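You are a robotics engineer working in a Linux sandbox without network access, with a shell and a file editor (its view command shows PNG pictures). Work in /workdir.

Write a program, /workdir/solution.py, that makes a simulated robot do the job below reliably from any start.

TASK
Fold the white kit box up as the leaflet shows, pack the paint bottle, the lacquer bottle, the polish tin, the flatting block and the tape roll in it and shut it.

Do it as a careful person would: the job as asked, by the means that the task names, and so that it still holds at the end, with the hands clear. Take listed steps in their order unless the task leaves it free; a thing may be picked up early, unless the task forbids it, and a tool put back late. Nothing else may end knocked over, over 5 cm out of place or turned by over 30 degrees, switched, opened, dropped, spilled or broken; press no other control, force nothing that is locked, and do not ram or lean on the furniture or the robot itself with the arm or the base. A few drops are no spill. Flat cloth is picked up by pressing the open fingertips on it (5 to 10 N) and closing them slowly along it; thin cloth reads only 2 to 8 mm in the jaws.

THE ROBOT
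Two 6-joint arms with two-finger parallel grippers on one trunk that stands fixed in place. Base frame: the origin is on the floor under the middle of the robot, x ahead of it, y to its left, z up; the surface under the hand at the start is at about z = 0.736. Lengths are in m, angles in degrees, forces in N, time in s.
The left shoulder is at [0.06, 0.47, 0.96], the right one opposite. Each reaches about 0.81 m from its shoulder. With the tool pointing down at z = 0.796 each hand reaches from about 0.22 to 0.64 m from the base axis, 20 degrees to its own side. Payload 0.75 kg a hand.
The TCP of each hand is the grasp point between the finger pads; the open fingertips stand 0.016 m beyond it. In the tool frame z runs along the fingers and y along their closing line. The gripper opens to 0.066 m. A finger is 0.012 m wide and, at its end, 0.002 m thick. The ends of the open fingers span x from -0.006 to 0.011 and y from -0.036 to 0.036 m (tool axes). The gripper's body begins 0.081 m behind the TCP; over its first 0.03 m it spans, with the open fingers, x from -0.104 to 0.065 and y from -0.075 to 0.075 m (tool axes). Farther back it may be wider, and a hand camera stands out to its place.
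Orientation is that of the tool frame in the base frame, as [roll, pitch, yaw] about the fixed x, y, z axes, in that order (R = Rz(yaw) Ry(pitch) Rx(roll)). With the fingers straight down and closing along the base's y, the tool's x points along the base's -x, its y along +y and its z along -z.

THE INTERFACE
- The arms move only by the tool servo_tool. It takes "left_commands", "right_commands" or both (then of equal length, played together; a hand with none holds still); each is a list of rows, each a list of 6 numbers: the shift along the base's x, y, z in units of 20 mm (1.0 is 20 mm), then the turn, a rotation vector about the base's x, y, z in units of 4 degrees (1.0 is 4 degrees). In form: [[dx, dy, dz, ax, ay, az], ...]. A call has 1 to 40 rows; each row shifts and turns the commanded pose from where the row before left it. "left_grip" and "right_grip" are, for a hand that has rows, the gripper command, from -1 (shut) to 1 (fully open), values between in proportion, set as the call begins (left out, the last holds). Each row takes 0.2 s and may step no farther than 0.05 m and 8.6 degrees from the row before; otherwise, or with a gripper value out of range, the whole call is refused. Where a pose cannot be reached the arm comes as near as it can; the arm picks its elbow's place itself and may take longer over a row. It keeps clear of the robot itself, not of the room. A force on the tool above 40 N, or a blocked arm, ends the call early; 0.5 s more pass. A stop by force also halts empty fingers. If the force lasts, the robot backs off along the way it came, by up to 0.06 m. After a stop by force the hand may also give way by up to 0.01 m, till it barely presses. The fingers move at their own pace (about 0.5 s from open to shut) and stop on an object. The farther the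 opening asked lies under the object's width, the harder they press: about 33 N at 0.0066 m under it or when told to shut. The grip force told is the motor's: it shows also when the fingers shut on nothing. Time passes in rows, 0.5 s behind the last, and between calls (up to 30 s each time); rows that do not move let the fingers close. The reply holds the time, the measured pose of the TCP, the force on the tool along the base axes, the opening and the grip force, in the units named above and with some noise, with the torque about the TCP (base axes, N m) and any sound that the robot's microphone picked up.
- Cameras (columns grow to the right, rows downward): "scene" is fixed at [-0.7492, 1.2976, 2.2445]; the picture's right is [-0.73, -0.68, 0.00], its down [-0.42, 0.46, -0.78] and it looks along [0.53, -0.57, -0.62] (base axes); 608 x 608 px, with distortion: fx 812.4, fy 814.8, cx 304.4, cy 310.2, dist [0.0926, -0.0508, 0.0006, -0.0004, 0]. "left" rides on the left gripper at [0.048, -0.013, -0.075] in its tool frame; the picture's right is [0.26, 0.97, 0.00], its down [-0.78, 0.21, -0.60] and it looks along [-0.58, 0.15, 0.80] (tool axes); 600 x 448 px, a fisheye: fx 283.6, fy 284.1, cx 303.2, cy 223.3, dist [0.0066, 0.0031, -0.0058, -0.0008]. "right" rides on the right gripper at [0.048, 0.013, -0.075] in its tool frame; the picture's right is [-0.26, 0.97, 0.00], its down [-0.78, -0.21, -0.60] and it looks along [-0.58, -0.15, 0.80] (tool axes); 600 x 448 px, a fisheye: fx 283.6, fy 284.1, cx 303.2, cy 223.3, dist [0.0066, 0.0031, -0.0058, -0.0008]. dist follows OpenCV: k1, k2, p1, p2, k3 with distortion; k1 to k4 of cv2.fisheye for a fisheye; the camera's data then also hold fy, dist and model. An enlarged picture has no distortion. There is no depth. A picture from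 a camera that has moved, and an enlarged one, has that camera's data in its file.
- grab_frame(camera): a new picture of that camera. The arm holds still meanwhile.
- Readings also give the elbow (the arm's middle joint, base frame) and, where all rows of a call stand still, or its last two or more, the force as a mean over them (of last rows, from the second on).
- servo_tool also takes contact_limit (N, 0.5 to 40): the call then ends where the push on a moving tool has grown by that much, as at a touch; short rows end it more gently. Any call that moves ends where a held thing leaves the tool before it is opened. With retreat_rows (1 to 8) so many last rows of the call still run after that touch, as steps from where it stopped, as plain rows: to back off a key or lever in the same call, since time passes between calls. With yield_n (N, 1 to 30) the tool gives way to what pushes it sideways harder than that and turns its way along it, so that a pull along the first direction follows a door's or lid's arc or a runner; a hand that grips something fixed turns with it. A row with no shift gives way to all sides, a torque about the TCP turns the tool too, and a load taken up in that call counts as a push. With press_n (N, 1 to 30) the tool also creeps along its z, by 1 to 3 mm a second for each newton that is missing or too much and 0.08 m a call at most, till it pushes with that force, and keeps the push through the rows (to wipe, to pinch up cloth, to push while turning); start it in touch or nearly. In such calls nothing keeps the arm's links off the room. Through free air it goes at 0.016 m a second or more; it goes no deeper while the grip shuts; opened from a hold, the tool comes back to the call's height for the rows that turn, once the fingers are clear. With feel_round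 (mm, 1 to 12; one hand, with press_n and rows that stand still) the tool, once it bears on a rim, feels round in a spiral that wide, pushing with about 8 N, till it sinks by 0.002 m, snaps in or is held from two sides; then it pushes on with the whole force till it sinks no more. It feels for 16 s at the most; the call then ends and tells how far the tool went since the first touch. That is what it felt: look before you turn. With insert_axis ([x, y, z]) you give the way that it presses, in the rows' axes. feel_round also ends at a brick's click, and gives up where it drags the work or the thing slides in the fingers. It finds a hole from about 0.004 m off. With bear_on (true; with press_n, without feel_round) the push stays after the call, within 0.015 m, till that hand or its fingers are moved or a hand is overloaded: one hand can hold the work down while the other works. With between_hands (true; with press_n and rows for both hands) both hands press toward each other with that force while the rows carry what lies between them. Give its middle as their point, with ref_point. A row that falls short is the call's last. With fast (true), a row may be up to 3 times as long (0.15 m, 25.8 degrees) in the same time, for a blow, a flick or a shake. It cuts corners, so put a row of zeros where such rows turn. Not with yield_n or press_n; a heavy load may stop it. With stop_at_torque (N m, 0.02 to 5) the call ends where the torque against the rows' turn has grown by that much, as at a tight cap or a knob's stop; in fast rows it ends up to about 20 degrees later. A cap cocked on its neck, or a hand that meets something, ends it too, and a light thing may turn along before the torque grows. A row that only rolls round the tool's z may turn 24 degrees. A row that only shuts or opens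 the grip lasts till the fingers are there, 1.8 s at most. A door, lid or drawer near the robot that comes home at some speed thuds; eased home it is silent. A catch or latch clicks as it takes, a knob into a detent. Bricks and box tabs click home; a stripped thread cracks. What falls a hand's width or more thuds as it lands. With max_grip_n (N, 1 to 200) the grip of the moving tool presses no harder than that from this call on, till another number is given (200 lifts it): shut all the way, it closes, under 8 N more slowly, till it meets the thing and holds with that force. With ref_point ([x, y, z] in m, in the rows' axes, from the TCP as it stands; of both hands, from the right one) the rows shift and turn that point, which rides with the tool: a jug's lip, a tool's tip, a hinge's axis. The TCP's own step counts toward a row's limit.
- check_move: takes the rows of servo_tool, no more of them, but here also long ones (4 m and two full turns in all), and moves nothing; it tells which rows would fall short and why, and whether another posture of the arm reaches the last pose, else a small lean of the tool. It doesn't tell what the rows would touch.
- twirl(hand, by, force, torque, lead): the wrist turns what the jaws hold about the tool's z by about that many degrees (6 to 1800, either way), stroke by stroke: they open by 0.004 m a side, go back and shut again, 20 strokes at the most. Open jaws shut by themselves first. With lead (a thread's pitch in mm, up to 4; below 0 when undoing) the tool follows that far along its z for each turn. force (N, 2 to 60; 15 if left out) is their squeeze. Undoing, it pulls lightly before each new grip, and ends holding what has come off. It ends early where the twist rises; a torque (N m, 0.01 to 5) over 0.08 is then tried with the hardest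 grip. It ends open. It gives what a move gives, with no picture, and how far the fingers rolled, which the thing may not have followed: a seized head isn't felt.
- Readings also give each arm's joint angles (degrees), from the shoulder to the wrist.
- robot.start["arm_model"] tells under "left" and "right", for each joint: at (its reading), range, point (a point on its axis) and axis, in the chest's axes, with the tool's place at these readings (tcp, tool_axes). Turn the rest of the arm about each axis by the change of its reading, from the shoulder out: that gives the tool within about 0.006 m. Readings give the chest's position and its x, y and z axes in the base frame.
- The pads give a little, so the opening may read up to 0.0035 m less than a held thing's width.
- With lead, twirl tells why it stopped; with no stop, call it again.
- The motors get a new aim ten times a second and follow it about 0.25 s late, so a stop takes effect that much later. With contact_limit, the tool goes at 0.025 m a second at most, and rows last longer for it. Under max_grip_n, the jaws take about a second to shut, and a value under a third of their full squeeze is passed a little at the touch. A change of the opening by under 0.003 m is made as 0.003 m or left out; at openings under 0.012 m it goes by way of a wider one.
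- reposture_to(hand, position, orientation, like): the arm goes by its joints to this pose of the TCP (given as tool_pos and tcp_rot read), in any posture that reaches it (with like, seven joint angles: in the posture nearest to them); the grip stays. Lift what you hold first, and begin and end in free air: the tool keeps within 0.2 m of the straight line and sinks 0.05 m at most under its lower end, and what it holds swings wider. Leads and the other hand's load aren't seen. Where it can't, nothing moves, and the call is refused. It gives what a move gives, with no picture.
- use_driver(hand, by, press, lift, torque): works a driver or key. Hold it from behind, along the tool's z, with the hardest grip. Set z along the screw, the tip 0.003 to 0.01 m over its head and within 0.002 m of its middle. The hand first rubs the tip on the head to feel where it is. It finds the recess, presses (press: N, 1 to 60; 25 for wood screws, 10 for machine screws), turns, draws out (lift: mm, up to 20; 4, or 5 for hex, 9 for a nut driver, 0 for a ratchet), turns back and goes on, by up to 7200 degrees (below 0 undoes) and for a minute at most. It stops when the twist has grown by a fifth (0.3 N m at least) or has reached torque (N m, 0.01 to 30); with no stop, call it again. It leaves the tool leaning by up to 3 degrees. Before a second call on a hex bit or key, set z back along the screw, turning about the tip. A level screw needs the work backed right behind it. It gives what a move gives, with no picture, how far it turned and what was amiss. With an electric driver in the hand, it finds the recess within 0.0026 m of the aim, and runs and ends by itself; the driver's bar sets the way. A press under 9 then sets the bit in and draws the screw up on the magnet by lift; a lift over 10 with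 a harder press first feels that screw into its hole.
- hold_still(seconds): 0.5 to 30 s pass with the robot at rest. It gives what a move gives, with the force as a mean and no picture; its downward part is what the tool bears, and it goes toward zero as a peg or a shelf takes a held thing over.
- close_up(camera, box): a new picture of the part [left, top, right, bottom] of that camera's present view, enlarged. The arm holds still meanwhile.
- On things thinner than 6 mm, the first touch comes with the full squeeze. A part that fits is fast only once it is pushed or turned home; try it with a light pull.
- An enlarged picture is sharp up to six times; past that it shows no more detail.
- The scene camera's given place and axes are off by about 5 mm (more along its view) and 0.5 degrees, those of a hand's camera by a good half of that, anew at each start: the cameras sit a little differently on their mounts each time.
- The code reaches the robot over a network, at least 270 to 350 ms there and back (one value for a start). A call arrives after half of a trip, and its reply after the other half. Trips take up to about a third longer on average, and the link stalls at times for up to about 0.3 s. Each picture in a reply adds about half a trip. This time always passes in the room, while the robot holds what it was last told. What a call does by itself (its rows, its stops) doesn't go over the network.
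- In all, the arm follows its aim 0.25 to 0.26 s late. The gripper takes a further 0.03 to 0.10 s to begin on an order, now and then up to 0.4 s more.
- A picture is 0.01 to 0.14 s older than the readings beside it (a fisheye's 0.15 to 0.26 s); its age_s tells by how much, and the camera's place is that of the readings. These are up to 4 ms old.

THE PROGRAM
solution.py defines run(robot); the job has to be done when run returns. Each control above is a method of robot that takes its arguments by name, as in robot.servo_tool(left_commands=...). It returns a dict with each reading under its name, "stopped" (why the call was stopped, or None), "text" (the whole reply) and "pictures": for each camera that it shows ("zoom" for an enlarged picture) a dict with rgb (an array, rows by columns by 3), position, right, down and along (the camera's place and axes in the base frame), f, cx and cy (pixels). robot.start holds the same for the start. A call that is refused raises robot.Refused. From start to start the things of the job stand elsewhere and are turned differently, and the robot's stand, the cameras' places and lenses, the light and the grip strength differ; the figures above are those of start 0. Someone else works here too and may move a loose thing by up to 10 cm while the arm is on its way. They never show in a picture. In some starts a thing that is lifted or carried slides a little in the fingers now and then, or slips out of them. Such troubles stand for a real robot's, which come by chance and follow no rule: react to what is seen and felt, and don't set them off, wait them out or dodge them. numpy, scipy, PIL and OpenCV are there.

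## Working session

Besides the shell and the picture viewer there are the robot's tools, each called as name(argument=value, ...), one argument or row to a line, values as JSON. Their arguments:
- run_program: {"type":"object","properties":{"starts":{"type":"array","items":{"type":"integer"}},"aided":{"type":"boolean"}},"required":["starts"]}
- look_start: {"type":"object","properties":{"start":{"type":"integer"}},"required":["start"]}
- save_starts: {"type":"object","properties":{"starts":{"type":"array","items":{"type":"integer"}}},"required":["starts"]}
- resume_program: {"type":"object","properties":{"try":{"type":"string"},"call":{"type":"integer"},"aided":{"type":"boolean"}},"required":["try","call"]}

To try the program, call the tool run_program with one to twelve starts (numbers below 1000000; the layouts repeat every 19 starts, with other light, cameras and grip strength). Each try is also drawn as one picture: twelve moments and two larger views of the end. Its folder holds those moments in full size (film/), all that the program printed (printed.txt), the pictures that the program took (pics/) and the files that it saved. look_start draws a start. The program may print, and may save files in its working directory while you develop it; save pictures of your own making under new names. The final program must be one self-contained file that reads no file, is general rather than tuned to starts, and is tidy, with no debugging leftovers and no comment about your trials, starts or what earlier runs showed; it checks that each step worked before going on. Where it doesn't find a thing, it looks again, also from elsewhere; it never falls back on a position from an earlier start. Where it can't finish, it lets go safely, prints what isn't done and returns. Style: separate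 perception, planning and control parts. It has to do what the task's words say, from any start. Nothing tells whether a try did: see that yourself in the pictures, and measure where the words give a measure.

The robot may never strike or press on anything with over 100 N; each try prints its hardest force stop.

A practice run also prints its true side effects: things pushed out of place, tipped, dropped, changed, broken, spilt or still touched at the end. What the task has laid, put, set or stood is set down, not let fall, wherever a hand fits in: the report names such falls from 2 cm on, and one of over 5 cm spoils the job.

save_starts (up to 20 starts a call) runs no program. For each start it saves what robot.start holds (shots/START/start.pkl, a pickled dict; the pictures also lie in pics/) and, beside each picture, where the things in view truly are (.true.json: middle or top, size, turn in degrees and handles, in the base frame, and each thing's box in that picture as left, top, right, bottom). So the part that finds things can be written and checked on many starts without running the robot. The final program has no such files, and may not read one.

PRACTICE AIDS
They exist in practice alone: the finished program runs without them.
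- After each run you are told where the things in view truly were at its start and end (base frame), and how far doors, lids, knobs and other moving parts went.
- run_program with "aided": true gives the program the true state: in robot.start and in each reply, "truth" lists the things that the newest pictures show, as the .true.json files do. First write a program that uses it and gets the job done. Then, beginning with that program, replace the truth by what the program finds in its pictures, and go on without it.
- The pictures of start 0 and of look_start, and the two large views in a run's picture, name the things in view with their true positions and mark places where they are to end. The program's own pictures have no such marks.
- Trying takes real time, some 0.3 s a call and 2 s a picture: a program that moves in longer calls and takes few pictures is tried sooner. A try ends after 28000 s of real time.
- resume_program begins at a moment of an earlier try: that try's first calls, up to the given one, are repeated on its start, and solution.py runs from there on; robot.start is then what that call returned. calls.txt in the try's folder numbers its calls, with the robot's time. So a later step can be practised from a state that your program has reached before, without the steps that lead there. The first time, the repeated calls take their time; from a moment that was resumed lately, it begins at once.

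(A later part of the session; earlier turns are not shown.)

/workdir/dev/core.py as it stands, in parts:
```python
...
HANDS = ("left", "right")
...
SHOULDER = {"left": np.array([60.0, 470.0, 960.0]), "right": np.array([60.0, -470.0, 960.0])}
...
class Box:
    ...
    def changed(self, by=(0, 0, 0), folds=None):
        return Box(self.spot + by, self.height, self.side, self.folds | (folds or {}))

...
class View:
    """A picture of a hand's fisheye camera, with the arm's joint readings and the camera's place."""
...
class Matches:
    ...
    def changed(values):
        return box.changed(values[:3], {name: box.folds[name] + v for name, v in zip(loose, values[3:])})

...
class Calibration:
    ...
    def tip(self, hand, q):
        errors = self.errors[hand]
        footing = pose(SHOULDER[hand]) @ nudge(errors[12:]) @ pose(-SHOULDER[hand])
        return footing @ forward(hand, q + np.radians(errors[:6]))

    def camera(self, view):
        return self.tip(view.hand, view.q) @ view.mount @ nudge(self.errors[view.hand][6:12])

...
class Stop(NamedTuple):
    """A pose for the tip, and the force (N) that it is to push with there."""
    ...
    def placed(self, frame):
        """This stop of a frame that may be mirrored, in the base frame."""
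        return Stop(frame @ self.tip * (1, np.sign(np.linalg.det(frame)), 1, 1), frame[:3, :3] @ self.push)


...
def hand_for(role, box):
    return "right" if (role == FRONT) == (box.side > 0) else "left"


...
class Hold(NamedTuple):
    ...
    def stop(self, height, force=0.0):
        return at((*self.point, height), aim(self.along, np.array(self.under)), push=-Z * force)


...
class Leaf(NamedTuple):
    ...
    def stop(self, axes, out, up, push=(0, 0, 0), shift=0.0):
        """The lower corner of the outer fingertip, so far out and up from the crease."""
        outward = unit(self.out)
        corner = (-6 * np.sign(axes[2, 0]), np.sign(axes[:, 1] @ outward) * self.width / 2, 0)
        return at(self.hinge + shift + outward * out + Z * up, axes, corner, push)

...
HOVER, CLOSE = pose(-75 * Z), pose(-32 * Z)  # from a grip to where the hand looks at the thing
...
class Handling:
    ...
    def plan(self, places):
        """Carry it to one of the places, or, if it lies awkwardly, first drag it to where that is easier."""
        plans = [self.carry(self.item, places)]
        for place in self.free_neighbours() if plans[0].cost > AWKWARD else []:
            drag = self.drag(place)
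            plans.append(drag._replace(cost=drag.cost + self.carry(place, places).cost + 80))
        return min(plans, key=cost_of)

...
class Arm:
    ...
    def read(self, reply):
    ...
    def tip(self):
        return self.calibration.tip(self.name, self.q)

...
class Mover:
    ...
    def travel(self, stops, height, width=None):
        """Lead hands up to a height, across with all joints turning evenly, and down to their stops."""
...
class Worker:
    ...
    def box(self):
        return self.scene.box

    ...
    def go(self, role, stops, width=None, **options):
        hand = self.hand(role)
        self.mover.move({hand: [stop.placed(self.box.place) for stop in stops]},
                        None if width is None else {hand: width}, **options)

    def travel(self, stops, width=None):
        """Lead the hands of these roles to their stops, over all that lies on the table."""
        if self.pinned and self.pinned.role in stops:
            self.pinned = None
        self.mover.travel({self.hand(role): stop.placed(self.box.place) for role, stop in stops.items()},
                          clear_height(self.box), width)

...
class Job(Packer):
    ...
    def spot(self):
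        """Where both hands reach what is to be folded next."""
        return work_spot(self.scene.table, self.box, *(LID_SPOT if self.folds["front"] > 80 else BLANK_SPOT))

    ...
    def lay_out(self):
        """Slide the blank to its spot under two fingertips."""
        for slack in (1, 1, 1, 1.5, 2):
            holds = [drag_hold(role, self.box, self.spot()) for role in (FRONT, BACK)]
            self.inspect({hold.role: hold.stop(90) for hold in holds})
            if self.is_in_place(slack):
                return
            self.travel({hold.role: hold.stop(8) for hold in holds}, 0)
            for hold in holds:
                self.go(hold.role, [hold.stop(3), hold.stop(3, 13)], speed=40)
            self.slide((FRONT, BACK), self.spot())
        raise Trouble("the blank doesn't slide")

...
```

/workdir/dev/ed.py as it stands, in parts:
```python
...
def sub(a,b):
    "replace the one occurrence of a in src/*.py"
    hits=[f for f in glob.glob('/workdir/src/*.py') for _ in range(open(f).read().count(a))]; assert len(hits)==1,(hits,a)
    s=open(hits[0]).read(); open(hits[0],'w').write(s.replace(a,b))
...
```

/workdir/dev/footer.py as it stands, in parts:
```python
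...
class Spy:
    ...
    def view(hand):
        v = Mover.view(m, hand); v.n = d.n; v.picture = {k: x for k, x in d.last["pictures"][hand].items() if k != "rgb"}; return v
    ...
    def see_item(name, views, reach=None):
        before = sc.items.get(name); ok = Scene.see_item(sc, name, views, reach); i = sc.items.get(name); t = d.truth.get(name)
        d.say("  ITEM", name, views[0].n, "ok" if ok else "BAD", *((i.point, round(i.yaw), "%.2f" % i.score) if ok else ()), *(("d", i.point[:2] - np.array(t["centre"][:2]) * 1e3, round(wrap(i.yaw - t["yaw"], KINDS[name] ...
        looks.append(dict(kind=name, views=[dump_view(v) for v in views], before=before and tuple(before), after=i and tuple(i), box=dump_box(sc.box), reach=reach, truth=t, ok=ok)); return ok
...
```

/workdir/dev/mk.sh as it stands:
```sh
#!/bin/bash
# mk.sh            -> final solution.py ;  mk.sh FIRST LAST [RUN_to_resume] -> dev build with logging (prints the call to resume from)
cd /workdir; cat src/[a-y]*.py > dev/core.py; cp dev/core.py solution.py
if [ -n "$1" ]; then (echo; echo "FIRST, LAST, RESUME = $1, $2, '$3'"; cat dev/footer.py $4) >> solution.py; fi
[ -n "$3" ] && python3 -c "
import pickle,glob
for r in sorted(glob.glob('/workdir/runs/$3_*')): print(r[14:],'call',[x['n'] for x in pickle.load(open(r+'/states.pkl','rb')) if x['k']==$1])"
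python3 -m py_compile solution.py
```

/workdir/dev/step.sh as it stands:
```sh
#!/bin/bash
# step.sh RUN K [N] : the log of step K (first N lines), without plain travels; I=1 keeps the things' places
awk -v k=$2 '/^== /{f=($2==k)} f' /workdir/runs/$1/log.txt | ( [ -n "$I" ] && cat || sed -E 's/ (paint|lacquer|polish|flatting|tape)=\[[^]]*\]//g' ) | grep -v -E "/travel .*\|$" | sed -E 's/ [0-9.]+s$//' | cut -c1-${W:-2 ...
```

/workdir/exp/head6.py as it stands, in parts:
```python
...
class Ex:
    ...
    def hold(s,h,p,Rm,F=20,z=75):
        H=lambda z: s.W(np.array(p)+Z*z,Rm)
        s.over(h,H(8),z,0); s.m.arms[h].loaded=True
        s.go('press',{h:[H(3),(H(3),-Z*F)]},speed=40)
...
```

```bash
cd /workdir && cat dev/ed.py && PYTHONPATH=dev python3 - <<'E'
from ed import sub, between
sub("""        self.light = rgb / np.median(rgb[least >= np.percentile(least, 97)], axis=0)  # 1 where it is white
""","""        white = np.median(rgb[least >= np.percentile(least, 97)], axis=0)
        self.tint = white / white.mean()
        self.light = rgb / white  # 1 where it is white
""")
sub("""    def project(self, points, place=None):
""","""    def rebalance(self, tint):
        \"\"\"Take this tint for white, in place of that of the picture's brightest part.\"\"\"
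        self.light, self.tint = self.light * (self.tint / tint), tint

    def project(self, points, place=None):
""")
sub("""    def add(self, view, blank, camera, spread):
""","""    def tint(self, hand):
        \"\"\"How the white card looks to this hand's camera.\"\"\"
        return np.median([view.tint for view, *_ in self.sightings if view.hand == hand], axis=0)

    def add(self, view, blank, camera, spread):
""")
sub("""        for view in views:
            middle = view.eye if reach""","""        for view in views:
            view.rebalance(self.calibration.tint(view.hand))
            middle = view.eye if reach""")
sub("""        self.mover.travel({plan.hand: Stop(plan.way[0] @ CLOSE)}, self.box.height, plan.width)
        seen = self.scene.see_item(name, [self.mover.view(plan.hand)], 20)
        return seen and np.linalg.norm(self.scene.items[name].point - before) < 4
""","""        for offset in (CLOSE, HOVER):
            self.mover.travel({plan.hand: Stop(plan.way[0] @ offset)}, self.box.height, plan.width)
            if self.scene.see_item(name, [self.mover.view(plan.hand)], 20):
                return np.linalg.norm(self.scene.items[name].point - before) < 4
        return False
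""")
E
dev/mk.sh 0 99; cat dev/footer.py; cat dev/evi.py
```

```text
import glob
def sub(a,b):
    "replace the one occurrence of a in src/*.py"
    hits=[f for f in glob.glob('/workdir/src/*.py') for _ in range(open(f).read().count(a))]; assert len(hits)==1,(hits,a)
    s=open(hits[0]).read(); open(hits[0],'w').write(s.replace(a,b))
def between(a,z,b):
    "replace from a up to (not including) z"
    f=[f for f in glob.glob('/workdir/src/*.py') for _ in range(open(f).read().count(a))]; assert len(f)==1,(f,a)
    s=open(f[0]).read(); i=s.index(a); j=s.index(z,i+1); open(f[0],'w').write(s[:i]+b+s[j:])


# ---------------------------------------------------------------- dev only
import pickle, sys, time, glob, traceback, copy
np.set_printoptions(precision=1, suppress=True, linewidth=200)
SHORT = {"side": "s", "front ear": "fe", "back ear": "be", "wing": "w"}
def short(n): return SHORT[n[:-1]] + n[-1] if n[-1] in "+-" else n
def true_box(truth, fresh=None):
    b = truth.get("white kit box")
    if not b: return None
    side = 1 if abs(wrap(b["yaw"])) < 90 else -1
    names = {"front": "front wall", "rim": "wall top", "inner": "inner wall", "back": "back wall", "lid": "lid", "flap": "lid flap"}
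    for sign, word in zip("+-", ("right", "left")[::side]):
        names |= {"side" + sign: word + " side", "front ear" + sign: word + " front ear", "back ear" + sign: word + " back ear", "wing" + sign: word + " lid wing"}
    folds = {n: truth["white kit box " + t]["now"] for n, t in names.items() if "white kit box " + t in truth}
    stale = {n for n, t in names.items() if fresh is not None and "white kit box " + t not in fresh}
    if fresh and "white kit box lid" in fresh and "back" in stale:
        p = (np.array(truth["white kit box lid"]["pivot"]) - b["centre"]) * 1e3
        folds["back"] = float(np.degrees(np.arctan2(p[2], p[1] * cos(b["yaw"]) - p[0] * sin(b["yaw"]) - 86.5))); stale.discard("back")
    return dict(spot=[b["centre"][0] * 1e3, b["centre"][1] * 1e3, wrap(b["yaw"], 180)], height=b["centre"][2] * 1e3, side=side, folds=folds, tilt=b["tilt"], stale=stale)
class Spy:
    def __init__(s, robot):
        s._r = robot; s.start = robot.start; s.Refused = robot.Refused; s.log = []; s.truth = {}; s.f = open("log.txt", "w"); s.n = 0; s.n0 = 0; s.t = 0; s.shown = {}
        s._note("start", {}, robot.start)
    def say(s, *a): s.f.write(" ".join(" ".join(map(str, a)).split()).replace("[ ", "[") + "\n"); s.f.flush()
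    def _note(s, name, kw, r):
        s.t = r.get("time", s.t); s.last = r
        s.fresh = [t["name"] for t in r.get("truth", [])]
        for t in r.get("truth", []): s.truth[t["name"]] = t
        s.log.append(dict(call=name, kw=kw, reply={k: v for k, v in r.items() if k != "pictures"}))
        extra = [l for l in r["text"].split("\n") if not l.startswith(("left_", "right_", "left j", "right j", "chest", "time", "stops so far"))]
        if name in ("servo_tool", "hold_still") and extra: s.say("   #", s.n + s.n0, str(extra)[:130])
    def __getattr__(s, name):
        def call(**kw):
            r = getattr(s._r, name)(**kw); s.n += 1; s._note(name, kw, r); return r
        return call
    def changes(s):
        b = true_box(s.truth, s.fresh)
        if not b: return ""
        now = {short(n): a for n, a in b["folds"].items() if n not in b["stale"]} | {"box": np.r_[b["spot"], b["tilt"]]}
        now |= {n.split()[0]: np.r_[np.array(s.truth[n]["centre"]) * 1e3, s.truth[n]["yaw"], s.truth[n]["tilt"]] for n in KINDS if n in s.truth}
        out = []
        for n, a in now.items():
            if np.abs(a - s.shown.get(n, 0)).max() > 1.5: s.shown[n] = a; out.append("%s=%s" % (n, np.round(a).astype(int)))
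        return " ".join(out)
import os
if RESUME: RESUME = RESUME + "_" + os.path.basename(os.getcwd()).split("_")[1]
def dump_box(b): return b and (b.spot.copy(), b.height, b.side, dict(b.folds))
def dump_view(v): return dict(hand=v.hand, q=v.q, place=v.place, n=v.n, picture=v.picture)
def run(robot):
    d = Spy(robot); job = Job(d); m = job.mover; sc = job.scene; looks = []; states = []
    def tag(): 
        f = sys._getframe(2); out = []
        while f:
            if f.f_code.co_name in ("attempt", "run"): break
            if f.f_code.co_name not in ("go", "move", "<lambda>") and f.f_code.co_name not in out: out.append(f.f_code.co_name)
            f = f.f_back
        return "/".join(out[:2][::-1])
    def move(ways=None, widths=None, **k):
        try: Mover.move(m, ways, widths, **k)
        finally:
            B = job.box.place if job.box else np.eye(4); o = ""
            for h in HANDS if "press_tabs" in tag() or "tuck" in tag() else sorted(set(ways or {}) | set(widths or {})):
                a = m.arms[h]; o += " %s%s e%s F%s w%.0f" % (h[0], apply(inverse(B), a.tip[:3, 3]).round().astype(int), (B[:3, :3].T @ gap(a.goal.tip, a.tip)[0]).round().astype(int), a.force.round().astype(int), a.width)
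            d.say(d.n + d.n0, tag(), o, "|", d.changes())
    def view(hand):
        v = Mover.view(m, hand); v.n = d.n; v.picture = {k: x for k, x in d.last["pictures"][hand].items() if k != "rgb"}; return v
    m.move, m.view = move, view
    fits = []
    def fit(*a, f=fit_box): r = f(*a); fits.append(r[1]); return r
    globals()["fit_box"] = fit
    globals()["print"] = lambda *a, p=print: (d.say("PRINT", *a), p(*a))
    def see_box(views, searches):
        before = dump_box(sc.box); fits.clear(); t = time.process_time(); ok = Scene.see_box(sc, views, searches); b = true_box(d.truth, d.fresh)
        names = sorted({n for c in searches for n in c[0]})
        d.say("  LOOK", [v.n for v in views], "ok" if ok else "BAD", "fit", np.round(np.array(fits[1::2]) * 100).astype(int), sc.box.spot, "d%s" % (sc.box.spot - b["spot"]) if b else "",
              *("%s=%.0f" % (short(n), sc.box.folds[n]) + ("(%.0f%s)" % (b["folds"].get(n, -99), "?" * (n in b["stale"])) if b else "") for n in names), "%.1fs" % (time.process_time() - t))
        looks.append(dict(kind="box", views=[dump_view(v) for v in views], before=before, after=dump_box(sc.box), searches=searches, truth=b, ok=ok)); return ok
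    def see_item(name, views, reach=None):
        before = sc.items.get(name); ok = Scene.see_item(sc, name, views, reach); i = sc.items.get(name); t = d.truth.get(name)
        d.say("  ITEM", name, views[0].n, "ok" if ok else "BAD", *((i.point, round(i.yaw), "%.2f" % i.score) if ok else ()), *(("d", i.point[:2] - np.array(t["centre"][:2]) * 1e3, round(wrap(i.yaw - t["yaw"], KINDS[name].period or .1))) if ok and t else ()))
        looks.append(dict(kind=name, views=[dump_view(v) for v in views], before=before and tuple(before), after=i and tuple(i), box=dump_box(sc.box), reach=reach, truth=t, ok=ok)); return ok
    sc.see_box, sc.see_item = see_box, see_item
    if LAST < 50:
        def attempt(title, step):
            try: step(); return True
            except Trouble as e: print(title, e); return False
        job.attempt = attempt
    KEEP = ("command", "lead", "planned", "doubt")
    if RESUME:
        st = [x for x in pickle.load(open("/workdir/runs/%s/states.pkl" % RESUME, "rb")) if x["k"] == FIRST][-1]
        sc.box = Box(*st["box"]); sc.items = {n: Item(*i) for n, i in st["items"].items()}; sc.calibration.errors = st["errors"]
        sc.table = Table.__new__(Table); sc.table.__dict__ = st["table"]; job.pinned = st["pinned"] and Hold(*st["pinned"]); d.n0 = st["n"]; d.truth = st["truth"] | d.truth
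        for h in HANDS:
            for k in KEEP: setattr(m.arms[h], k, st[h][k])
            m.arms[h].goal = Stop(*st[h]["goal"])
        if "left_tool_pos" not in robot.start: [m.arms[h].read(st["reply"]) for h in HANDS]
    try:
        steps = job.steps()
        if "experiment" in globals(): steps[FIRST] = ("experiment", lambda: experiment(job, d))
        for k in range(FIRST, len(steps) + 1):
            if sc.table: states.append(copy.deepcopy(dict(k=k, n=d.n + d.n0, box=dump_box(sc.box), items={n: tuple(i) for n, i in sc.items.items()}, errors=sc.calibration.errors, pinned=job.pinned and tuple(job.pinned), truth=d.truth,
                reply=[l["reply"] for l in d.log if "left_tool_pos" in l["reply"]][-1], **{h: {x: getattr(m.arms[h], x) for x in KEEP} | {"goal": tuple(m.arms[h].goal)} for h in HANDS})) | dict(table=sc.table.__dict__))
            if k > LAST or k == len(steps): break
            d.say("==", k, steps[k][0], "call", d.n + d.n0, "t=%.0f" % d.t)
            if not job.attempt(*steps[k]): print("FAILED", k, steps[k][0]); break
        if LAST > 50:
            with suppress(Trouble): job.withdraw()
        d.say("== END t=%.0f" % d.t)
    except Exception: d.say(traceback.format_exc()); print("CRASH", traceback.format_exc()[-400:])
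    finally:
        for n, x in (("log", d.log), ("looks", looks), ("states", states)): pickle.dump(x, open(n + ".pkl", "wb"))
_spy_init = Spy.__init__
def _init(s, robot):
    _spy_init(s, robot)
    if RESUME and "left_tool_pos" not in robot.start:
        s.start = [x for x in pickle.load(open("/workdir/runs/%s/states.pkl" % RESUME, "rb")) if x["k"] == FIRST][-1]["reply"]; s.log.append(dict(call="x", kw={}, reply=s.start))
Spy.__init__ = _init
"""evi.py RUNPREFIX.. : replay bottle looks; print those whose outcome changes + error stats"""
import sys,glob
sys.path.insert(0,'/workdir/dev')
from lk import *
from multiprocessing import Pool
def one(r):
    cv2.setNumThreads(1); L,files=load_looks(r); out=[]
    for l in L:
        if 'bottle' in l['kind'] and l['truth']:
            sc=Scene(); sc.box=Box(*l['box'])
            if l['before']: sc.items[l['kind']]=Item(*l['before'])
            ok=sc.see_item(l['kind'],[mkview(d,files) for d in l['views']],l['reach']); i=sc.items.get(l['kind'])
            d=np.linalg.norm(i.point-l['after'][0]) if ok and l['ok'] else np.nan
            e=np.linalg.norm(i.point[:2]-np.array(l['truth']['centre'][:2])*1e3) if ok else np.nan
            out.append((r,l['views'][0]['n'],l['kind'],l['ok'],ok,l['after'][2] if l['ok'] else 0,i.score if ok else 0,d,e))
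    return out
if __name__=='__main__':
    R=[r[14:] for a in sys.argv[1:] for r in sorted(glob.glob(f'/workdir/runs/{a}*'))]
    O=sum(Pool(6).map(one,R),[])
    for o in O:
        if o[3]!=o[4] or not o[4] or o[7]>2.5 or o[8]>14: print(*o[:5],*np.round(o[5:],2))
    print(len(O),'shift pct',np.nanpercentile([o[7] for o in O],[50,90,99]),'score pct',np.percentile([o[6] for o in O if o[4]],[0,5,25,50]))
```

```bash
cd /workdir && dev/step.sh 092_start51 2 | cut -c1-170 | head -90
```

```text
== 2 lay the blank out call 61 t=141
LOOK [63, 64] ok fit [96] [417.4 -53.6 -22.3] d[-6.6 -3.6 -0.3]
66 lay_out r[-1 -111 2] e[-1 -1 -1] F[5 6 21] w0 |
67 lay_out l[0 170 2] e[0 0 -1] F[2 -1 17] w0 |
68 lay_out/slide l[-71 159 2] e[1 7 -1] F[14 -6 2] w0 r[23 -106 2] e[-11 0 -1] F[-17 -7 20] w0 | box=[428 -48 -11 0]
69 lay_out/slide l[-71 157 2] e[2 11 -1] F[-4 12 18] w0 r[30 -106 2] e[-15 1 -1] F[-19 -3 20] w0 | box=[432 -50 -9 0]
LOOK [72, 73] ok fit [96] [425.5 -54.1 -9.9] d[-6.5 -4.1 -0.9]
75 lay_out r[-1 -111 2] e[-1 -1 -1] F[6 5 20] w0 |
76 lay_out l[-3 170 2] e[-3 0 -1] F[5 -4 19] w0 |
77 lay_out/slide l[-43 170 2] e[2 6 -1] F[14 -7 3] w0 r[-2 -111 2] e[-5 1 -1] F[-8 -3 17] w0 | box=[430 -49 -8 0]
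78 lay_out/slide l[-49 166 2] e[2 9 -1] F[14 -5 3] w0 r[-2 -111 2] e[-9 3 -1] F[-14 -4 18] w0 |
LOOK [81, 82] ok fit [96] [422.8 -53.3 -8.5] d[-7.2 -4.3 -0.5]
84 lay_out r[-3 -111 2] e[-3 -1 -1] F[6 4 15] w0 |
85 lay_out l[-4 172 2] e[-4 2 -1] F[5 -4 21] w0 |
86 lay_out/slide l[-36 170 2] e[2 6 -1] F[13 -8 2] w0 r[-3 -111 2] e[-6 2 -1] F[-12 -4 18] w0 | box=[428 -49 -7 0]
87 lay_out/slide l[-42 167 2] e[3 7 -1] F[14 -6 3] w0 r[-3 -111 2] e[-9 4 -1] F[-12 -2 17] w0 |
LOOK [90, 91] ok fit [94] [421.1 -53.1 -7.4] d[-6.9 -4.1 -0.4]
93 lay_out r[-1 -111 2] e[-1 -1 -1] F[2 1 22] w0 |
94 lay_out l[-3 172 2] e[-3 2 -1] F[0 0 20] w0 |
95 lay_out/slide l[-30 172 2] e[3 7 -1] F[14 -7 3] w0 r[-1 -111 2] e[-4 1 -1] F[-7 -2 19] w0 |
96 lay_out/slide l[-37 168 2] e[3 8 -1] F[13 -4 4] w0 r[-2 -112 2] e[-8 3 -1] F[-9 0 18] w0 |
LOOK [99, 100] ok fit [95] [420.1 -52.9 -6.9] d[-6.9 -3.9 -0.9]
102 lay_out r[-1 -111 2] e[-1 -1 -1] F[4 2 23] w0 |
103 lay_out l[-4 171 2] e[-4 1 -1] F[1 0 22] w0 |
104 lay_out/slide l[-28 172 2] e[4 6 -1] F[14 -6 3] w0 r[-1 -111 2] e[-4 1 -1] F[-9 -4 18] w0 | box=[425 -49 -5 0]
105 lay_out/slide l[-34 168 2] e[4 9 -1] F[14 -5 3] w0 r[-1 -111 2] e[-7 4 -1] F[-9 0 17] w0 |
PRINT lay the blank out: the blank doesn't slide
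106 withdraw l[-6 186 61] e[2 -1 1] F[10 -9 -7] w0 |
107 withdraw r[-8 -123 59] e[0 0 0] F[10 9 -7] w0 |
LOOK [110, 111] ok fit [96] [418.6 -52.2 -6.1] d[-6.4 -3.2 -1.1]
113 lay_out r[-2 -112 2] e[-2 -2 -1] F[-2 -4 21] w0 |
114 lay_out l[-4 171 2] e[-4 1 -1] F[3 -3 21] w0 |
115 lay_out/slide l[-24 172 2] e[3 7 -1] F[14 -6 3] w0 r[-2 -112 2] e[-5 2 -1] F[-9 -3 18] w0 |
116 lay_out/slide l[-31 167 2] e[4 9 -1] F[13 -5 4] w0 r[-2 -112 2] e[-8 4 -1] F[-9 0 16] w0 |
LOOK [119, 120] ok fit [96] [416.9 -52.6 -4.9] d[-7.1 -3.6 -0.9]
122 lay_out r[-1 -111 2] e[-1 -1 -1] F[6 2 19] w0 |
123 lay_out l[-1 171 2] e[-1 1 -1] F[7 -6 20] w0 |
124 lay_out/slide l[-18 172 2] e[4 6 -1] F[14 -7 3] w0 r[-1 -111 2] e[-3 2 -1] F[-8 -3 15] w0 | box=[423 -49 -4 0]
125 lay_out/slide l[-23 170 2] e[5 9 -1] F[14 -4 3] w0 r[-1 -111 2] e[-5 4 -1] F[-9 0 15] w0 |
LOOK [128, 129] ok fit [95] [416.1 -53. -4.4] d[-6.9 -4. -0.4]
131 lay_out r[-1 -110 2] e[-1 0 -1] F[7 5 20] w0 |
132 lay_out l[-2 171 2] e[-2 1 -1] F[6 -5 19] w0 |
133 lay_out/slide l[-18 173 2] e[2 6 -1] F[14 -7 2] w0 r[-1 -110 2] e[-3 2 -1] F[-8 -3 16] w0 |
134 lay_out/slide l[-19 173 2] e[5 11 -1] F[0 10 11] w0 r[-1 -111 2] e[-5 3 -1] F[-10 -2 17] w0 |
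LOOK [137, 138] ok fit [96] [415.1 -53.2 -3.9] d[-6.9 -3.2 -0.9]
```

```bash
cd /workdir && cat src/d_control.py
```

```text
# ============================================================== control

GIVE = np.radians([0.3, 0.48, 0.25, 0, 0, 0])  # a joint's lag for each N m of its motor
STIFFNESS = np.array([130, 265, 227, 100, 150, 50])  # N m a radian, against what the tip touches
LAG_RISING = np.radians([0.1, 0.95, 0.38, 0.1, 0.1, 0.1])  # how far a joint trails its aim
LAG_FALLING = np.radians([0.1, 1.5, 0.42, 0.1, 0.1, 0.1])


class Arm:
    """What is known of one arm: readings, the last command, and how both differ from the truth."""

    def __init__(self, name, reply, calibration):
        self.name, self.calibration = name, calibration
        self.read(reply)
        self.command = forward(name, self.q - sag(name, self.q))
        self.lead = np.zeros(6)
        self.planned = self.q.copy()
        self.goal = Stop(self.tip)
        self.doubt = 1.0  # of the command

    def read(self, reply):
        get = lambda key: np.array(reply[f"{self.name}_{key}"], float)
        axes = Rotation.from_euler("xyz", get("tcp_rot"), degrees=True).as_matrix()
        self.reading = pose(get("tool_pos") * 1000, axes) @ TIP
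        self.q = joints_for(self.name, self.reading)
        self.force = get("mean force" if f"{self.name}_mean force" in reply else "ft_force")
        self.width = float(get("width")) * 1000
        self.pinching = self.width > 1 and get("grip_force") > 4

    @property
    def tip(self):
        return self.calibration.tip(self.name, self.q)

    def solve(self, tip):
        """The joint readings at which the tip truly has this pose."""
        q = joints_for(self.name, tip)
        for _ in range(2):
            q = joints_for(self.name, tip @ inverse(self.calibration.tip(self.name, q)) @ forward(self.name, q))
        return q

    def learn_drift(self):
        """In free air, the motors' torque tells where their aim really lies."""
        _, points, axes = chain(self.name, self.q)
        lag = -GIVE * (np.cross(axes, points[4] - points) @ self.force) / 1000
        self.lead[1:3] = lag[1:3]
        self.command = blend(self.command, forward(self.name, self.q + self.lead - sag(self.name, self.q)), self.doubt)
        self.doubt = max(0.3, self.doubt / 2)
        self.planned = self.q.copy()

    def restart(self):
        """After a stop, the robot takes its commands from where it stands."""
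        self.command, self.goal, self.planned, self.doubt = self.reading, Stop(self.tip), self.q.copy(), 1.0

    def rest_of(self, way):
        return way[np.argmin([np.linalg.norm(gap(self.tip, stop.tip)[0]) for stop in way]):]

    def command_for(self, tip, push):
        """The pose to command so that the tip, held back by friction, arrives here and pushes with this force."""
        q = self.solve(tip)
        _, points, axes = chain(self.name, q)
        q = q + np.cross(axes, tip[:3, 3] - points) @ push / 1000 / STIFFNESS
        step = q - self.planned
        share = np.clip(np.abs(step) / np.radians(0.1), 0, 1)
        self.lead += share * (np.where(step > 0, LAG_RISING, -LAG_FALLING) - self.lead)
        self.planned = q
        margin = np.radians(0.5)
        return forward(self.name, np.clip(q + self.lead - sag(self.name, q), JOINT_LOW + margin, JOINT_HIGH - margin))


class Trouble(Exception):
    """A move was cut short, or a check failed."""


class Slip(Trouble):
    """Something has left the fingers."""


class Overload(Trouble):
    """The tool has met too much resistance."""


def check(condition, complaint):
    if not condition:
        raise Trouble(complaint)


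class Mover:
    """Turns stops into servo rows, and keeps the readings."""

    def __init__(self, robot, calibration):
        self.robot = robot
        self.arms = {hand: Arm(hand, robot.start, calibration) for hand in HANDS}
        self.clicks = 0

    def move(self, ways=None, widths=None, speed=120.0, rest=1, free=False, **options):
        """Lead each hand through its stops, in step with the other one; free says that they end in free air."""
        ways, widths = ways or {}, widths or {}
        carrying = any(self.arms[hand].pinching for hand in ways.keys() - widths.keys())
        pressing = {hand: [arm.goal] for hand, arm in self.arms.items() if hand not in ways and arm.goal.push.any()}
        for again in range(4):
            try:
                if again and pressing:
                    self.play(pressing, {}, 40, 1)
                self.play(ways, widths, speed, rest, **options)
                break
            except Slip:  # card that is only pushed may leave the fingers without harm
                if carrying or again == 3:
                    raise
                ways = {hand: self.arms[hand].rest_of(way) for hand, way in ways.items()}
        for hand in ways if free else []:
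            self.arms[hand].learn_drift()

    def play(self, ways, widths, speed, rest, **options):
        rows = []
        for k in range(max(map(len, ways.values()), default=0)):
            rows += self.leg({hand: way[k] for hand, way in ways.items() if k < len(way)}, speed)
        rows += [{}] * rest
        for hand, width in widths.items():
            options[f"{hand}_grip"] = float(np.clip(2 * width / FULL_OPEN - 1, -1, 1))
        while rows:
            commands = {f"{hand}_commands": [row.get(hand, [0.0] * 6) for row in rows[:40]] for hand in ways | widths}
            rows = rows[self.servo(**commands, **options):]

    def servo(self, **arguments):
        """Returns how many rows are done with: the robot ends a call at a row that falls short."""
        try:
            reply = self.robot.servo_tool(**arguments)
        except self.robot.Refused as refusal:
            self.stopped(str(refusal))
        self.take(reply)
        short = re.search(r"\(row (\d+):.*?short by ([\d.]+) m", reply["text"])
        if short and float(short[2]) > 0.012:
            self.stopped("a pose is out of reach")
        return int(short[1]) if short else 40

    def leg(self, stops, speed):
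        starts = {hand: self.arms[hand].goal for hand in stops}
        count = steps_for([gap(starts[hand].tip, stop.tip) for hand, stop in stops.items()], speed * 0.2, 6.5)
        rows = []
        for share in np.arange(1, count + 1) / count:
            rows += self.rows_to({hand: self.arms[hand].command_for(blend(starts[hand].tip, stop.tip, share),
                                                                    starts[hand].push * (1 - share) + stop.push * share)
                                  for hand, stop in stops.items()})
        for hand, stop in stops.items():
            self.arms[hand].goal = stop
        return rows

    def rows_to(self, commands):
        to_tcp = inverse(TIP)
        gaps = {hand: gap(self.arms[hand].command @ to_tcp, command @ to_tcp) for hand, command in commands.items()}
        count = steps_for(gaps.values(), 49, 8.5)
        for hand, command in commands.items():
            self.arms[hand].command = command
        return [{hand: (np.r_[shift / 20, np.degrees(spin) / 4] / count).tolist()
                 for hand, (shift, spin) in gaps.items()}] * count

    def take(self, reply):
        self.clicks += reply["text"].count("click")
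        for arm in self.arms.values():
            arm.read(reply)
        if reply["stopped"]:
            self.stopped(reply["stopped"])

    def stopped(self, reason):
        for arm in self.arms.values():
            arm.restart()
        raise (Slip if "left the tool" in reason else Overload if "force" in reason else Trouble)(reason)

    def wait(self, seconds):
        self.take(self.robot.hold_still(seconds=seconds))

    def grip(self, hand, width, rest=4, force=200.0):
        """Set the opening with the arm at rest; returns the opening reached."""
        if self.arms[hand].pinching:
            self.arms[hand].doubt = 1.0
        self.move(widths={hand: width}, rest=rest, max_grip_n=force)
        return self.arms[hand].width

    def settle(self, hand):
        arm = self.arms[hand]
        for _ in range(2):
            if np.linalg.norm(gap(arm.tip, arm.goal.tip)[0]) > 2:
                self.move({hand: [arm.goal]}, free=True)

    def travel(self, stops, height, width=None):
        """Lead hands up to a height, across with all joints turning evenly, and down to their stops."""
        def raised(tip):
            return pose(Z * max(height - tip[2, 3], 0)) @ tip

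        low = [hand for hand in stops if self.arms[hand].goal.tip[2, 3] < height - 3]
        if low:
            self.move({hand: [Stop(self.arms[hand].tip), Stop(raised(self.arms[hand].tip))] for hand in low}, free=True)
        ways = {}
        for hand, stop in stops.items():
            a, b = joints_for(hand, self.arms[hand].goal.tip), joints_for(hand, raised(stop.tip))
            between = np.linspace(a, b, int(np.degrees(np.abs(b - a).max()) / 25) + 2)[1:-1]
            ways[hand] = [Stop(raised(forward(hand, q))) for q in between] + [Stop(raised(stop.tip)), stop]
        self.move(ways, {hand: width for hand in stops if width is not None}, speed=160, free=True)

    def view(self, hand):
        view = View(self.robot.grab_frame(camera=hand)["pictures"][hand], hand, self.arms[hand].q)
        view.place = self.arms[hand].calibration.camera(view)
        return view


def steps_for(gaps, length, degrees):
    return int(max(max(np.linalg.norm(shift) / length, np.degrees(np.linalg.norm(spin)) / degrees) for shift, spin in gaps)) + 1
```

```bash
cd /workdir && for s in 56 50 52 53 54 55 57 58 59 60 61; do echo "-- $s"; dev/step.sh 092_start$s 2 | grep -E "LOOK|slide" | awk 'NR%3!=0' | cut -c1-130 | sed 's/lay_out.slide//; s/LOOK.*fit//; s/ w0//g' | head -7; done; grep -n "def drag_hold" -A12 src/c1_fold.py; grep -n "class Hold" -A22 src/c1_fold.py
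```

```text
-- 56
 [97] [489.8 -24.1 20.2] d[2.8 -2.1 -0.8]
70  l[-21 164 3] e[7 5 0] F[-6 12 19] r[-123 -108 3] e[1 -4 0] F[13 5 2] | box=[441 -45 10 0]
 [98] [442.1 -48.9 9.1] d[2.1 -1.9 -0.9]
79  l[-4 170 3] e[2 3 0] F[-2 4 18] r[-49 -114 3] e[3 -4 0] F[14 6 2] | box=[430 -49 7 0]
 [97] [432.5 -50.6 6.7] d[2.5 -1.6 -0.3]
88  l[-3 171 3] e[1 4 0] F[-8 9 17] r[-36 -116 3] e[1 -5 0] F[13 6 2] | box=[426 -50 6 0]
 [97] [428.7 -51.8 5.6] d[2.7 -1.8 -0.4]
-- 50
 [97] [420.9 -43. -10.6] d[2.9 1. -0.6]
69  l[-39 159 3] e[2 6 0] F[14 -7 3] r[2 -117 3] e[-9 5 0] F[-9 2 18] | box=[413 -50 -7 0]
 [97] [418.3 -52.1 -6.2] d[2.3 1.9 -0.2]
78  l[-26 172 3] e[1 6 0] F[13 -7 3] r[-2 -111 3] e[-5 2 0] F[-10 -2 17] |
 [96] [416.9 -52.5 -5.5] d[2.9 1.5 -0.5]
87  l[-23 172 3] e[1 6 0] F[13 -5 2] r[-2 -111 3] e[-5 1 0] F[-14 -5 20] |
 [97] [416.7 -51.9 -5.1] d[2.7 1.1 -0.1]
-- 52
 [97] [465.3 -5.7 3. ] d[-0.7 1.3 0. ]
111  l[-25 132 3] e[9 10 0] F[0 11 17] r[-51 -159 2] e[-3 -2 -1] F[11 7 2] | box=[436 -48 0 0]
 [98] [433.8 -47.8 0.3] d[-1.2 1.2 0.3]
120  l[-7 167 3] e[1 4 0] F[13 -7 4] r[-12 -118 2] e[-3 -1 -1] F[11 9 1] | box=[430 -51 0 0]
 [97] [429.1 -50. 0.4] d[-0.9 1. 0.4]
-- 53
 [97] [523. -23.5 8.3] d[0. -1.5 -0.7]
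56  l[-64 156 2] e[5 6 -1] F[11 -2 4] r[-109 -131 2] e[1 -4 -1] F[14 8 2] | box=[454 -48 3 0]
 [95] [452. -50.3 2.7] d[0. -1.3 -0.3]
65  l[-10 170 2] e[1 4 -1] F[9 -4 3] r[-23 -116 2] e[2 -2 -1] F[15 7 3] | box=[441 -51 2 0]
 [95] [440. -52.4 1. ] d[-0. -1.4 0. ]
74  l[-3 170 2] e[1 3 -1] F[12 -7 6] r[-9 -114 3] e[-1 -1 0] F[14 8 2] |
 [95] [438.2 -52.6 1. ] d[0.2 -1.6 -0. ]
-- 54
 [96] [428.5 23.4 4. ] d[5.5 4.4 0. ]
84  l[8 100 2] e[5 9 -1] F[-10 16 20] r[-22 -186 2] e[-6 2 -1] F[9 10 3] | box=[423 -51 -1 0]
 [97] [428.6 -46.4 -0.8] d[5.6 4.6 0.2]
-- 55
 [97] [493.9 42.2 -12. ] d[-4.1 8.2 1. ]
69  l[-87 65 2] e[2 9 -1] F[9 0 3] r[-34 -220 2] e[-4 -2 -1] F[9 8 3] | box=[432 -49 -4 0]
 [97] [428.5 -42. -2.9] d[-3.5 7. 1.1]
78  l[-18 164 2] e[0 7 -1] F[11 -4 3] r[-8 -122 2] e[-5 1 -1] F[9 13 1] | box=[422 -56 -2 0]
 [97] [419.3 -50.8 -1.1] d[-3.7 7.2 0.9]
-- 57
 [96] [403.3 -23.1 -7.1] d[-0.7 0.9 -0.1]
68  l[-7 149 2] e[5 11 -1] F[-3 12 18] r[16 -140 2] e[-7 0 -1] F[1 6 1] | box=[408 -46 -3 0]
 [97] [408.3 -46.8 -2.7] d[-0.7 0.2 0.3]
-- 58
 [97] [426.6 -94.4 13.8] d[-3.4 1.6 -0.2]
56  l[22 209 2] e[-7 0 -1] F[4 -8 3] r[-37 -71 2] e[1 -8 -1] F[12 2 2] | box=[413 -66 4 0]
 [97] [410. -64.1 3.9] d[-3. 0.9 -0.1]
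65  l[-1 175 2] e[-8 -4 -1] F[-6 -3 14] r[-10 -108 2] e[2 -7 -1] F[13 4 1] | box=[410 -62 3 0]
 [96] [407.2 -58.5 2. ] d[-2.8 1.5 -0. ]
-- 59
 [98] [388.7 -29.2 -20.1] d[2.7 3.8 0.9]
56  l[-30 152 3] e[0 9 0] F[14 -5 2] r[53 -117 2] e[-12 4 -1] F[-14 -3 21] | box=[407 -50 -6 0]
 [97] [415.3 -52.4 -3.6] d[2.3 4.6 0.4]
65  l[-13 173 3] e[4 6 0] F[14 -6 3] r[-1 -112 3] e[-2 1 0] F[-11 -6 20] |
 [97] [412.3 -53.8 -2.2] d[2.3 4.2 0.8]
-- 60
 [96] [440.1 100.1 -3.9] d[-5.9 0.1 0.1]
97  l[-21 27 2] e[7 14 -1] F[-6 16 19] r[-13 -267 2] e[-4 -1 -1] F[9 9 3] | box=[426 -37 -1 0]
 [97] [419.7 -38.2 -1.6] d[-6.3 -0.2 -0.6]
106  l[-4 163 2] e[7 10 -1] F[-4 14 19] r[-8 -127 2] e[-5 0 -1] F[9 10 2] | box=[422 -46 -1 0]
 [97] [415.8 -47.8 -1.3] d[-6.2 -0.8 -0.3]
-- 61
 [97] [366.6 -118.2 10.5] d[-2.4 -2.2 -0.5]
70  l[72 219 3] e[-12 -3 0] F[-15 5 19] r[33 -67 2] e[0 -13 -1] F[-8 -17 23] | box=[408 -64 4 0]
 [97] [411.5 -59.6 2.1] d[-1.5 -2.6 0.1]
99:def drag_hold(role, blank, spot):
100-    """The easiest hold with which a hand slides its end of the blank to the spot."""
101-    y, toward = (-110, 1) if role == FRONT else (170, -1)
102-    places = [blank.changed((spot - blank.spot) * share).place for share in (0, 0.5, 1)]
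103-
104-    def cost(hold):
105-        tips = [hold.stop(height).placed(place).tip for place in places for height in (0, 90)]
106-        return way_strain(hand_for(role, blank), tips) + np.hypot(hold.along[0] - 0.1, hold.along[1] - 0.3 * toward)
107-
108-    return min((Hold(role, (x, y), (lean_x, lean_y * toward, -1), (0, -toward, 0))
109-                for x, lean_x, lean_y in grid([0, -50], [-0.1, 0.1, 0.3, 0.5], [0.1, 0.3, 0.5, 0.7, 0.9])), key=cost)
110-
111-
88:class Hold(NamedTuple):
89-    """A hand's shut fingertips pinning the card to the table."""
90-    role: int
91-    point: tuple
92-    along: tuple
93-    under: tuple
94-
95-    def stop(self, height, force=0.0):
96-        return at((*self.point, height), aim(self.along, np.array(self.under)), push=-Z * force)
97-
98-
99-def drag_hold(role, blank, spot):
100-    """The easiest hold with which a hand slides its end of the blank to the spot."""
101-    y, toward = (-110, 1) if role == FRONT else (170, -1)
102-    places = [blank.changed((spot - blank.spot) * share).place for share in (0, 0.5, 1)]
103-
104-    def cost(hold):
105-        tips = [hold.stop(height).placed(place).tip for place in places for height in (0, 90)]
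106-        return way_strain(hand_for(role, blank), tips) + np.hypot(hold.along[0] - 0.1, hold.along[1] - 0.3 * toward)
107-
108-    return min((Hold(role, (x, y), (lean_x, lean_y * toward, -1), (0, -toward, 0))
109-                for x, lean_x, lean_y in grid([0, -50], [-0.1, 0.1, 0.3, 0.5], [0.1, 0.3, 0.5, 0.7, 0.9])), key=cost)
110-
```

```bash
cd /workdir && PYTHONPATH=dev python3 - <<'E'
from ed import sub, between
sub("""[0.1, 0.3, 0.5, 0.7, 0.9])), key=cost)

""","""[0.1, 0.3, 0.5, 0.7, 0.9])), key=cost)


def drag_force(hold, blank, spot):
    \"\"\"A finger that moves toward its shoulder bears less, and is told to press harder.\"\"\"
    before, after = (np.linalg.norm(hold.stop(0).placed(box.place).tip[:3, 3] - SHOULDER[hand_for(hold.role, blank)])
                     for box in (blank, blank.changed(spot - blank.spot)))
    return 21 if after < before - 3 else 12

""")
sub("""                self.go(hold.role, [hold.stop(3), hold.stop(3, 13)], speed=40)
""","""                self.go(hold.role, [hold.stop(3), hold.stop(3, drag_force(hold, self.box, self.spot()))], speed=40)
""")
s=open('dev/footer.py').read()
s=s.replace("""sc.calibration.errors = st["errors"]
""","""sc.calibration.errors = st["errors"]
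        if "tints" in st: sc.calibration.tint = st["tints"].get
        else: View.rebalance = lambda *a: None; sc.calibration.tint = lambda h: np.ones(3)
""").replace("errors=sc.calibration.errors,","errors=sc.calibration.errors, tints={h: sc.calibration.tint(h) for h in HANDS},")
open('dev/footer.py','w').write(s)
E
dev/mk.sh 2 2 092 | grep -E "51|56|50|53"
```

```text
092_start50 call [62]
092_start51 call [61]
092_start53 call [49]
092_start56 call [63]
```

resume_program(
  try="092_start51",
  call=61,
  aided=true,
)

```text
start 51: the program ran to its end; ended at 190 s after 30 calls; force stops 0; side effects: none; picture: runs/093_start51/film.png
truly, at the start (base frame, m): white kit box middle [0.424, -0.05, 0.75], turned -22.0 degrees; paint bottle middle [0.351, -0.291, 0.759], turned 68.0 degrees; white kit box inside top [0.425, -0.048, 0.751], turned -22.0 degrees; lacquer bottle middle [0.287, -0.436, 0.759], turned -127.0 degrees; polish tin middle [0.369, -0.424, 0.758], turned 167.0 degrees; flatting block middle [0.471, 0.481, 0.758], turned 176.0 degrees; tape roll middle [0.548, 0.385, 0.757], turned -167.0 degrees; white kit box left back ear middle [0.352, 0.099, 0.75], turned to 0.0 degrees (shut 90.0, open 0.0); white kit box inner wall middle [0.362, -0.207, 0.75], turned to -0.0 degrees (shut 90.0, open 0.0); white kit box wall top middle [0.372, -0.181, 0.75], turned to -0.0 degrees (shut 90.0, open 0.0); white kit box left lid wing middle [0.402, 0.198, 0.75], turned to 0.0 degrees (shut 90.0, open 0.0); white kit box left side middle [0.31, -0.005, 0.75], turned to 0.0 degrees (shut 90.0, open 0.0); white kit box front wall middle [0.383, -0.154, 0.75], turned to -0.0 degrees (shut 90.0, open 0.0); white kit box right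 front ear middle [0.496, -0.199, 0.75], turned to -0.0 degrees (shut 90.0, open 0.0); white kit box back wall middle [0.465, 0.055, 0.75], turned to -0.0 degrees (shut 90.0, open 0.0); white kit box lid middle [0.504, 0.154, 0.75], turned to 0.0 degrees (shut 90.0, open 0.0)
truly, at the end (base frame, m): white kit box middle [0.419, -0.049, 0.75], turned -2.0 degrees; paint bottle middle [0.329, -0.326, 0.759], turned 68.0 degrees; white kit box inside top [0.419, -0.047, 0.752], turned -2.0 degrees; lacquer bottle middle [0.287, -0.436, 0.759], turned -127.0 degrees; polish tin middle [0.369, -0.424, 0.758], turned 167.0 degrees; flatting block middle [0.471, 0.481, 0.758], turned 176.0 degrees; tape roll middle [0.548, 0.385, 0.757], turned -167.0 degrees; white kit box front wall middle [0.415, -0.161, 0.75], turned to 0.0 degrees (shut 90.0, open 0.0); white kit box wall top middle [0.415, -0.19, 0.75], turned to 0.2 degrees (shut 90.0, open 0.0); white kit box lid middle [0.426, 0.171, 0.75], turned to 0.0 degrees (shut 90.0, open 0.0); white kit box inner wall middle [0.414, -0.218, 0.75], turned to -0.0 degrees (shut 90.0, open 0.0); white kit box back wall middle [0.422, 0.064, 0.75], turned to -0.0 degrees (shut 90.0, open 0.0); white kit box left lid wing middle [0.314, 0.177, 0.75], turned to 0.1 degrees (shut 90.0, open 0.0); white kit box left front ear middle [0.294, -0.157, 0.75], turned to 0.0 degrees (shut 90.0, open 0.0); white kit box right front ear middle [0.537, -0.165, 0.75], turned to 0.0 degrees (shut 90.0, open 0.0); white kit box left back ear middle [0.3, 0.067, 0.75], turned to 0.0 degrees (shut 90.0, open 0.0)
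truly, parts that move: white kit box left back ear turns from 90 (shut) to 0 (open) degrees: 0 at the start, 0 to 0 on the way, 0 at the end; white kit box inner wall turns from 90 (shut) to 0 (open) degrees: -0 at the start, -0 to -0 on the way, -0 at the end; white kit box wall top turns from 90 (shut) to 0 (open) degrees: -0 at the start, -0 to 0.2 on the way, 0.2 at the end; white kit box left lid wing turns from 90 (shut) to 0 (open) degrees: 0 at the start, 0 to 0.1 on the way, 0.1 at the end; white kit box left side turns from 90 (shut) to 0 (open) degrees: 0 at the start, 0 to 0 on the way, 0 at the end; white kit box front wall turns from 90 (shut) to 0 (open) degrees: -0 at the start, -0 to -0 on the way, 0 at the end; white kit box right front ear turns from 90 (shut) to 0 (open) degrees: -0 at the start, -0 to -0 on the way, 0 at the end; white kit box back wall turns from 90 (shut) to 0 (open) degrees: -0 at the start, -0 to -0 on the way, -0 at the end
```

resume_program(
  try="092_start56",
  call=63,
  aided=true,
)

```text
start 56: the program ran to its end; ended at 180 s after 30 calls; force stops 0; side effects: none; picture: runs/094_start56/film.png
truly, at the start (base frame, m): white kit box middle [0.487, -0.022, 0.746], turned 21.0 degrees; paint bottle middle [0.402, -0.261, 0.756], turned -90.0 degrees; white kit box inside top [0.486, -0.02, 0.748], turned 21.0 degrees; lacquer bottle middle [0.456, -0.373, 0.756], turned -58.0 degrees; polish tin middle [0.633, -0.448, 0.755], turned -75.0 degrees; flatting block middle [0.566, 0.533, 0.755], turned 91.0 degrees; tape roll middle [0.472, 0.458, 0.754], turned -64.0 degrees; white kit box left lid wing middle [0.303, 0.147, 0.746], turned to 0.0 degrees (shut 90.0, open 0.0); white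 kit box left back ear middle [0.333, 0.039, 0.746], turned to 0.0 degrees (shut 90.0, open 0.0); white kit box lid middle [0.409, 0.183, 0.746], turned to -0.0 degrees (shut 90.0, open 0.0); white kit box back wall middle [0.447, 0.083, 0.746], turned to -0.0 degrees (shut 90.0, open 0.0); white kit box left side middle [0.373, -0.065, 0.746], turned to 0.0 degrees (shut 90.0, open 0.0); white kit box lid flap middle [0.372, 0.279, 0.746], turned to 0.0 degrees (shut 90.0, open 0.0); white kit box left front ear middle [0.413, -0.17, 0.746], turned to -0.0 degrees (shut 90.0, open 0.0); white kit box right lid wing middle [0.512, 0.226, 0.746], turned to 0.0 degrees (shut 90.0, open 0.0); white kit box right back ear middle [0.561, 0.126, 0.746], turned to 0.0 degrees (shut 90.0, open 0.0)
truly, at the end (base frame, m): white kit box middle [0.412, -0.053, 0.746], turned 2.0 degrees; paint bottle middle [0.538, -0.307, 0.756], turned -90.0 degrees; white kit box inside top [0.412, -0.052, 0.748], turned 2.0 degrees; lacquer bottle middle [0.456, -0.373, 0.756], turned -58.0 degrees; polish tin middle [0.633, -0.448, 0.755], turned -75.0 degrees; flatting block middle [0.566, 0.533, 0.755], turned 91.0 degrees; tape roll middle [0.472, 0.458, 0.754], turned -64.0 degrees; white kit box front wall middle [0.417, -0.166, 0.746], turned to 0.0 degrees (shut 90.0, open 0.0); white kit box wall top middle [0.418, -0.194, 0.746], turned to 0.3 degrees (shut 90.0, open 0.0); white kit box lid middle [0.403, 0.166, 0.746], turned to 0.0 degrees (shut 90.0, open 0.0); white kit box back wall middle [0.407, 0.059, 0.746], turned to -0.0 degrees (shut 90.0, open 0.0); white kit box inner wall middle [0.419, -0.223, 0.747], turned to -0.0 degrees (shut 90.0, open 0.0); white kit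 box left front ear middle [0.295, -0.171, 0.746], turned to 0.0 degrees (shut 90.0, open 0.0); white kit box left lid wing middle [0.291, 0.164, 0.746], turned to 0.0 degrees (shut 90.0, open 0.0); white kit box right lid wing middle [0.514, 0.174, 0.746], turned to 0.1 degrees (shut 90.0, open 0.0); white kit box left back ear middle [0.285, 0.053, 0.746], turned to -0.0 degrees (shut 90.0, open 0.0)
truly, parts that move: white kit box left lid wing turns from 90 (shut) to 0 (open) degrees: 0 at the start, 0 to 0 on the way, 0 at the end; white kit box left back ear turns from 90 (shut) to 0 (open) degrees: 0 at the start, 0 to 0 on the way, -0 at the end; white kit box lid turns from 90 (shut) to 0 (open) degrees: -0 at the start, -0 to -0 on the way, 0 at the end; white kit box back wall turns from 90 (shut) to 0 (open) degrees: -0 at the start, -0 to -0 on the way, -0 at the end; white kit box left side turns from 90 (shut) to 0 (open) degrees: 0 at the start, 0 to 0 on the way, 0 at the end; white kit box lid flap turns from 90 (shut) to 0 (open) degrees: 0 at the start, 0 to 0 on the way, 0 at the end; white kit box left front ear turns from 90 (shut) to 0 (open) degrees: -0 at the start, -0 to -0 on the way, 0 at the end; white kit box right lid wing turns from 90 (shut) to 0 (open) degrees: 0 at the start, 0 to 0.1 on the way, 0.1 at the end
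```

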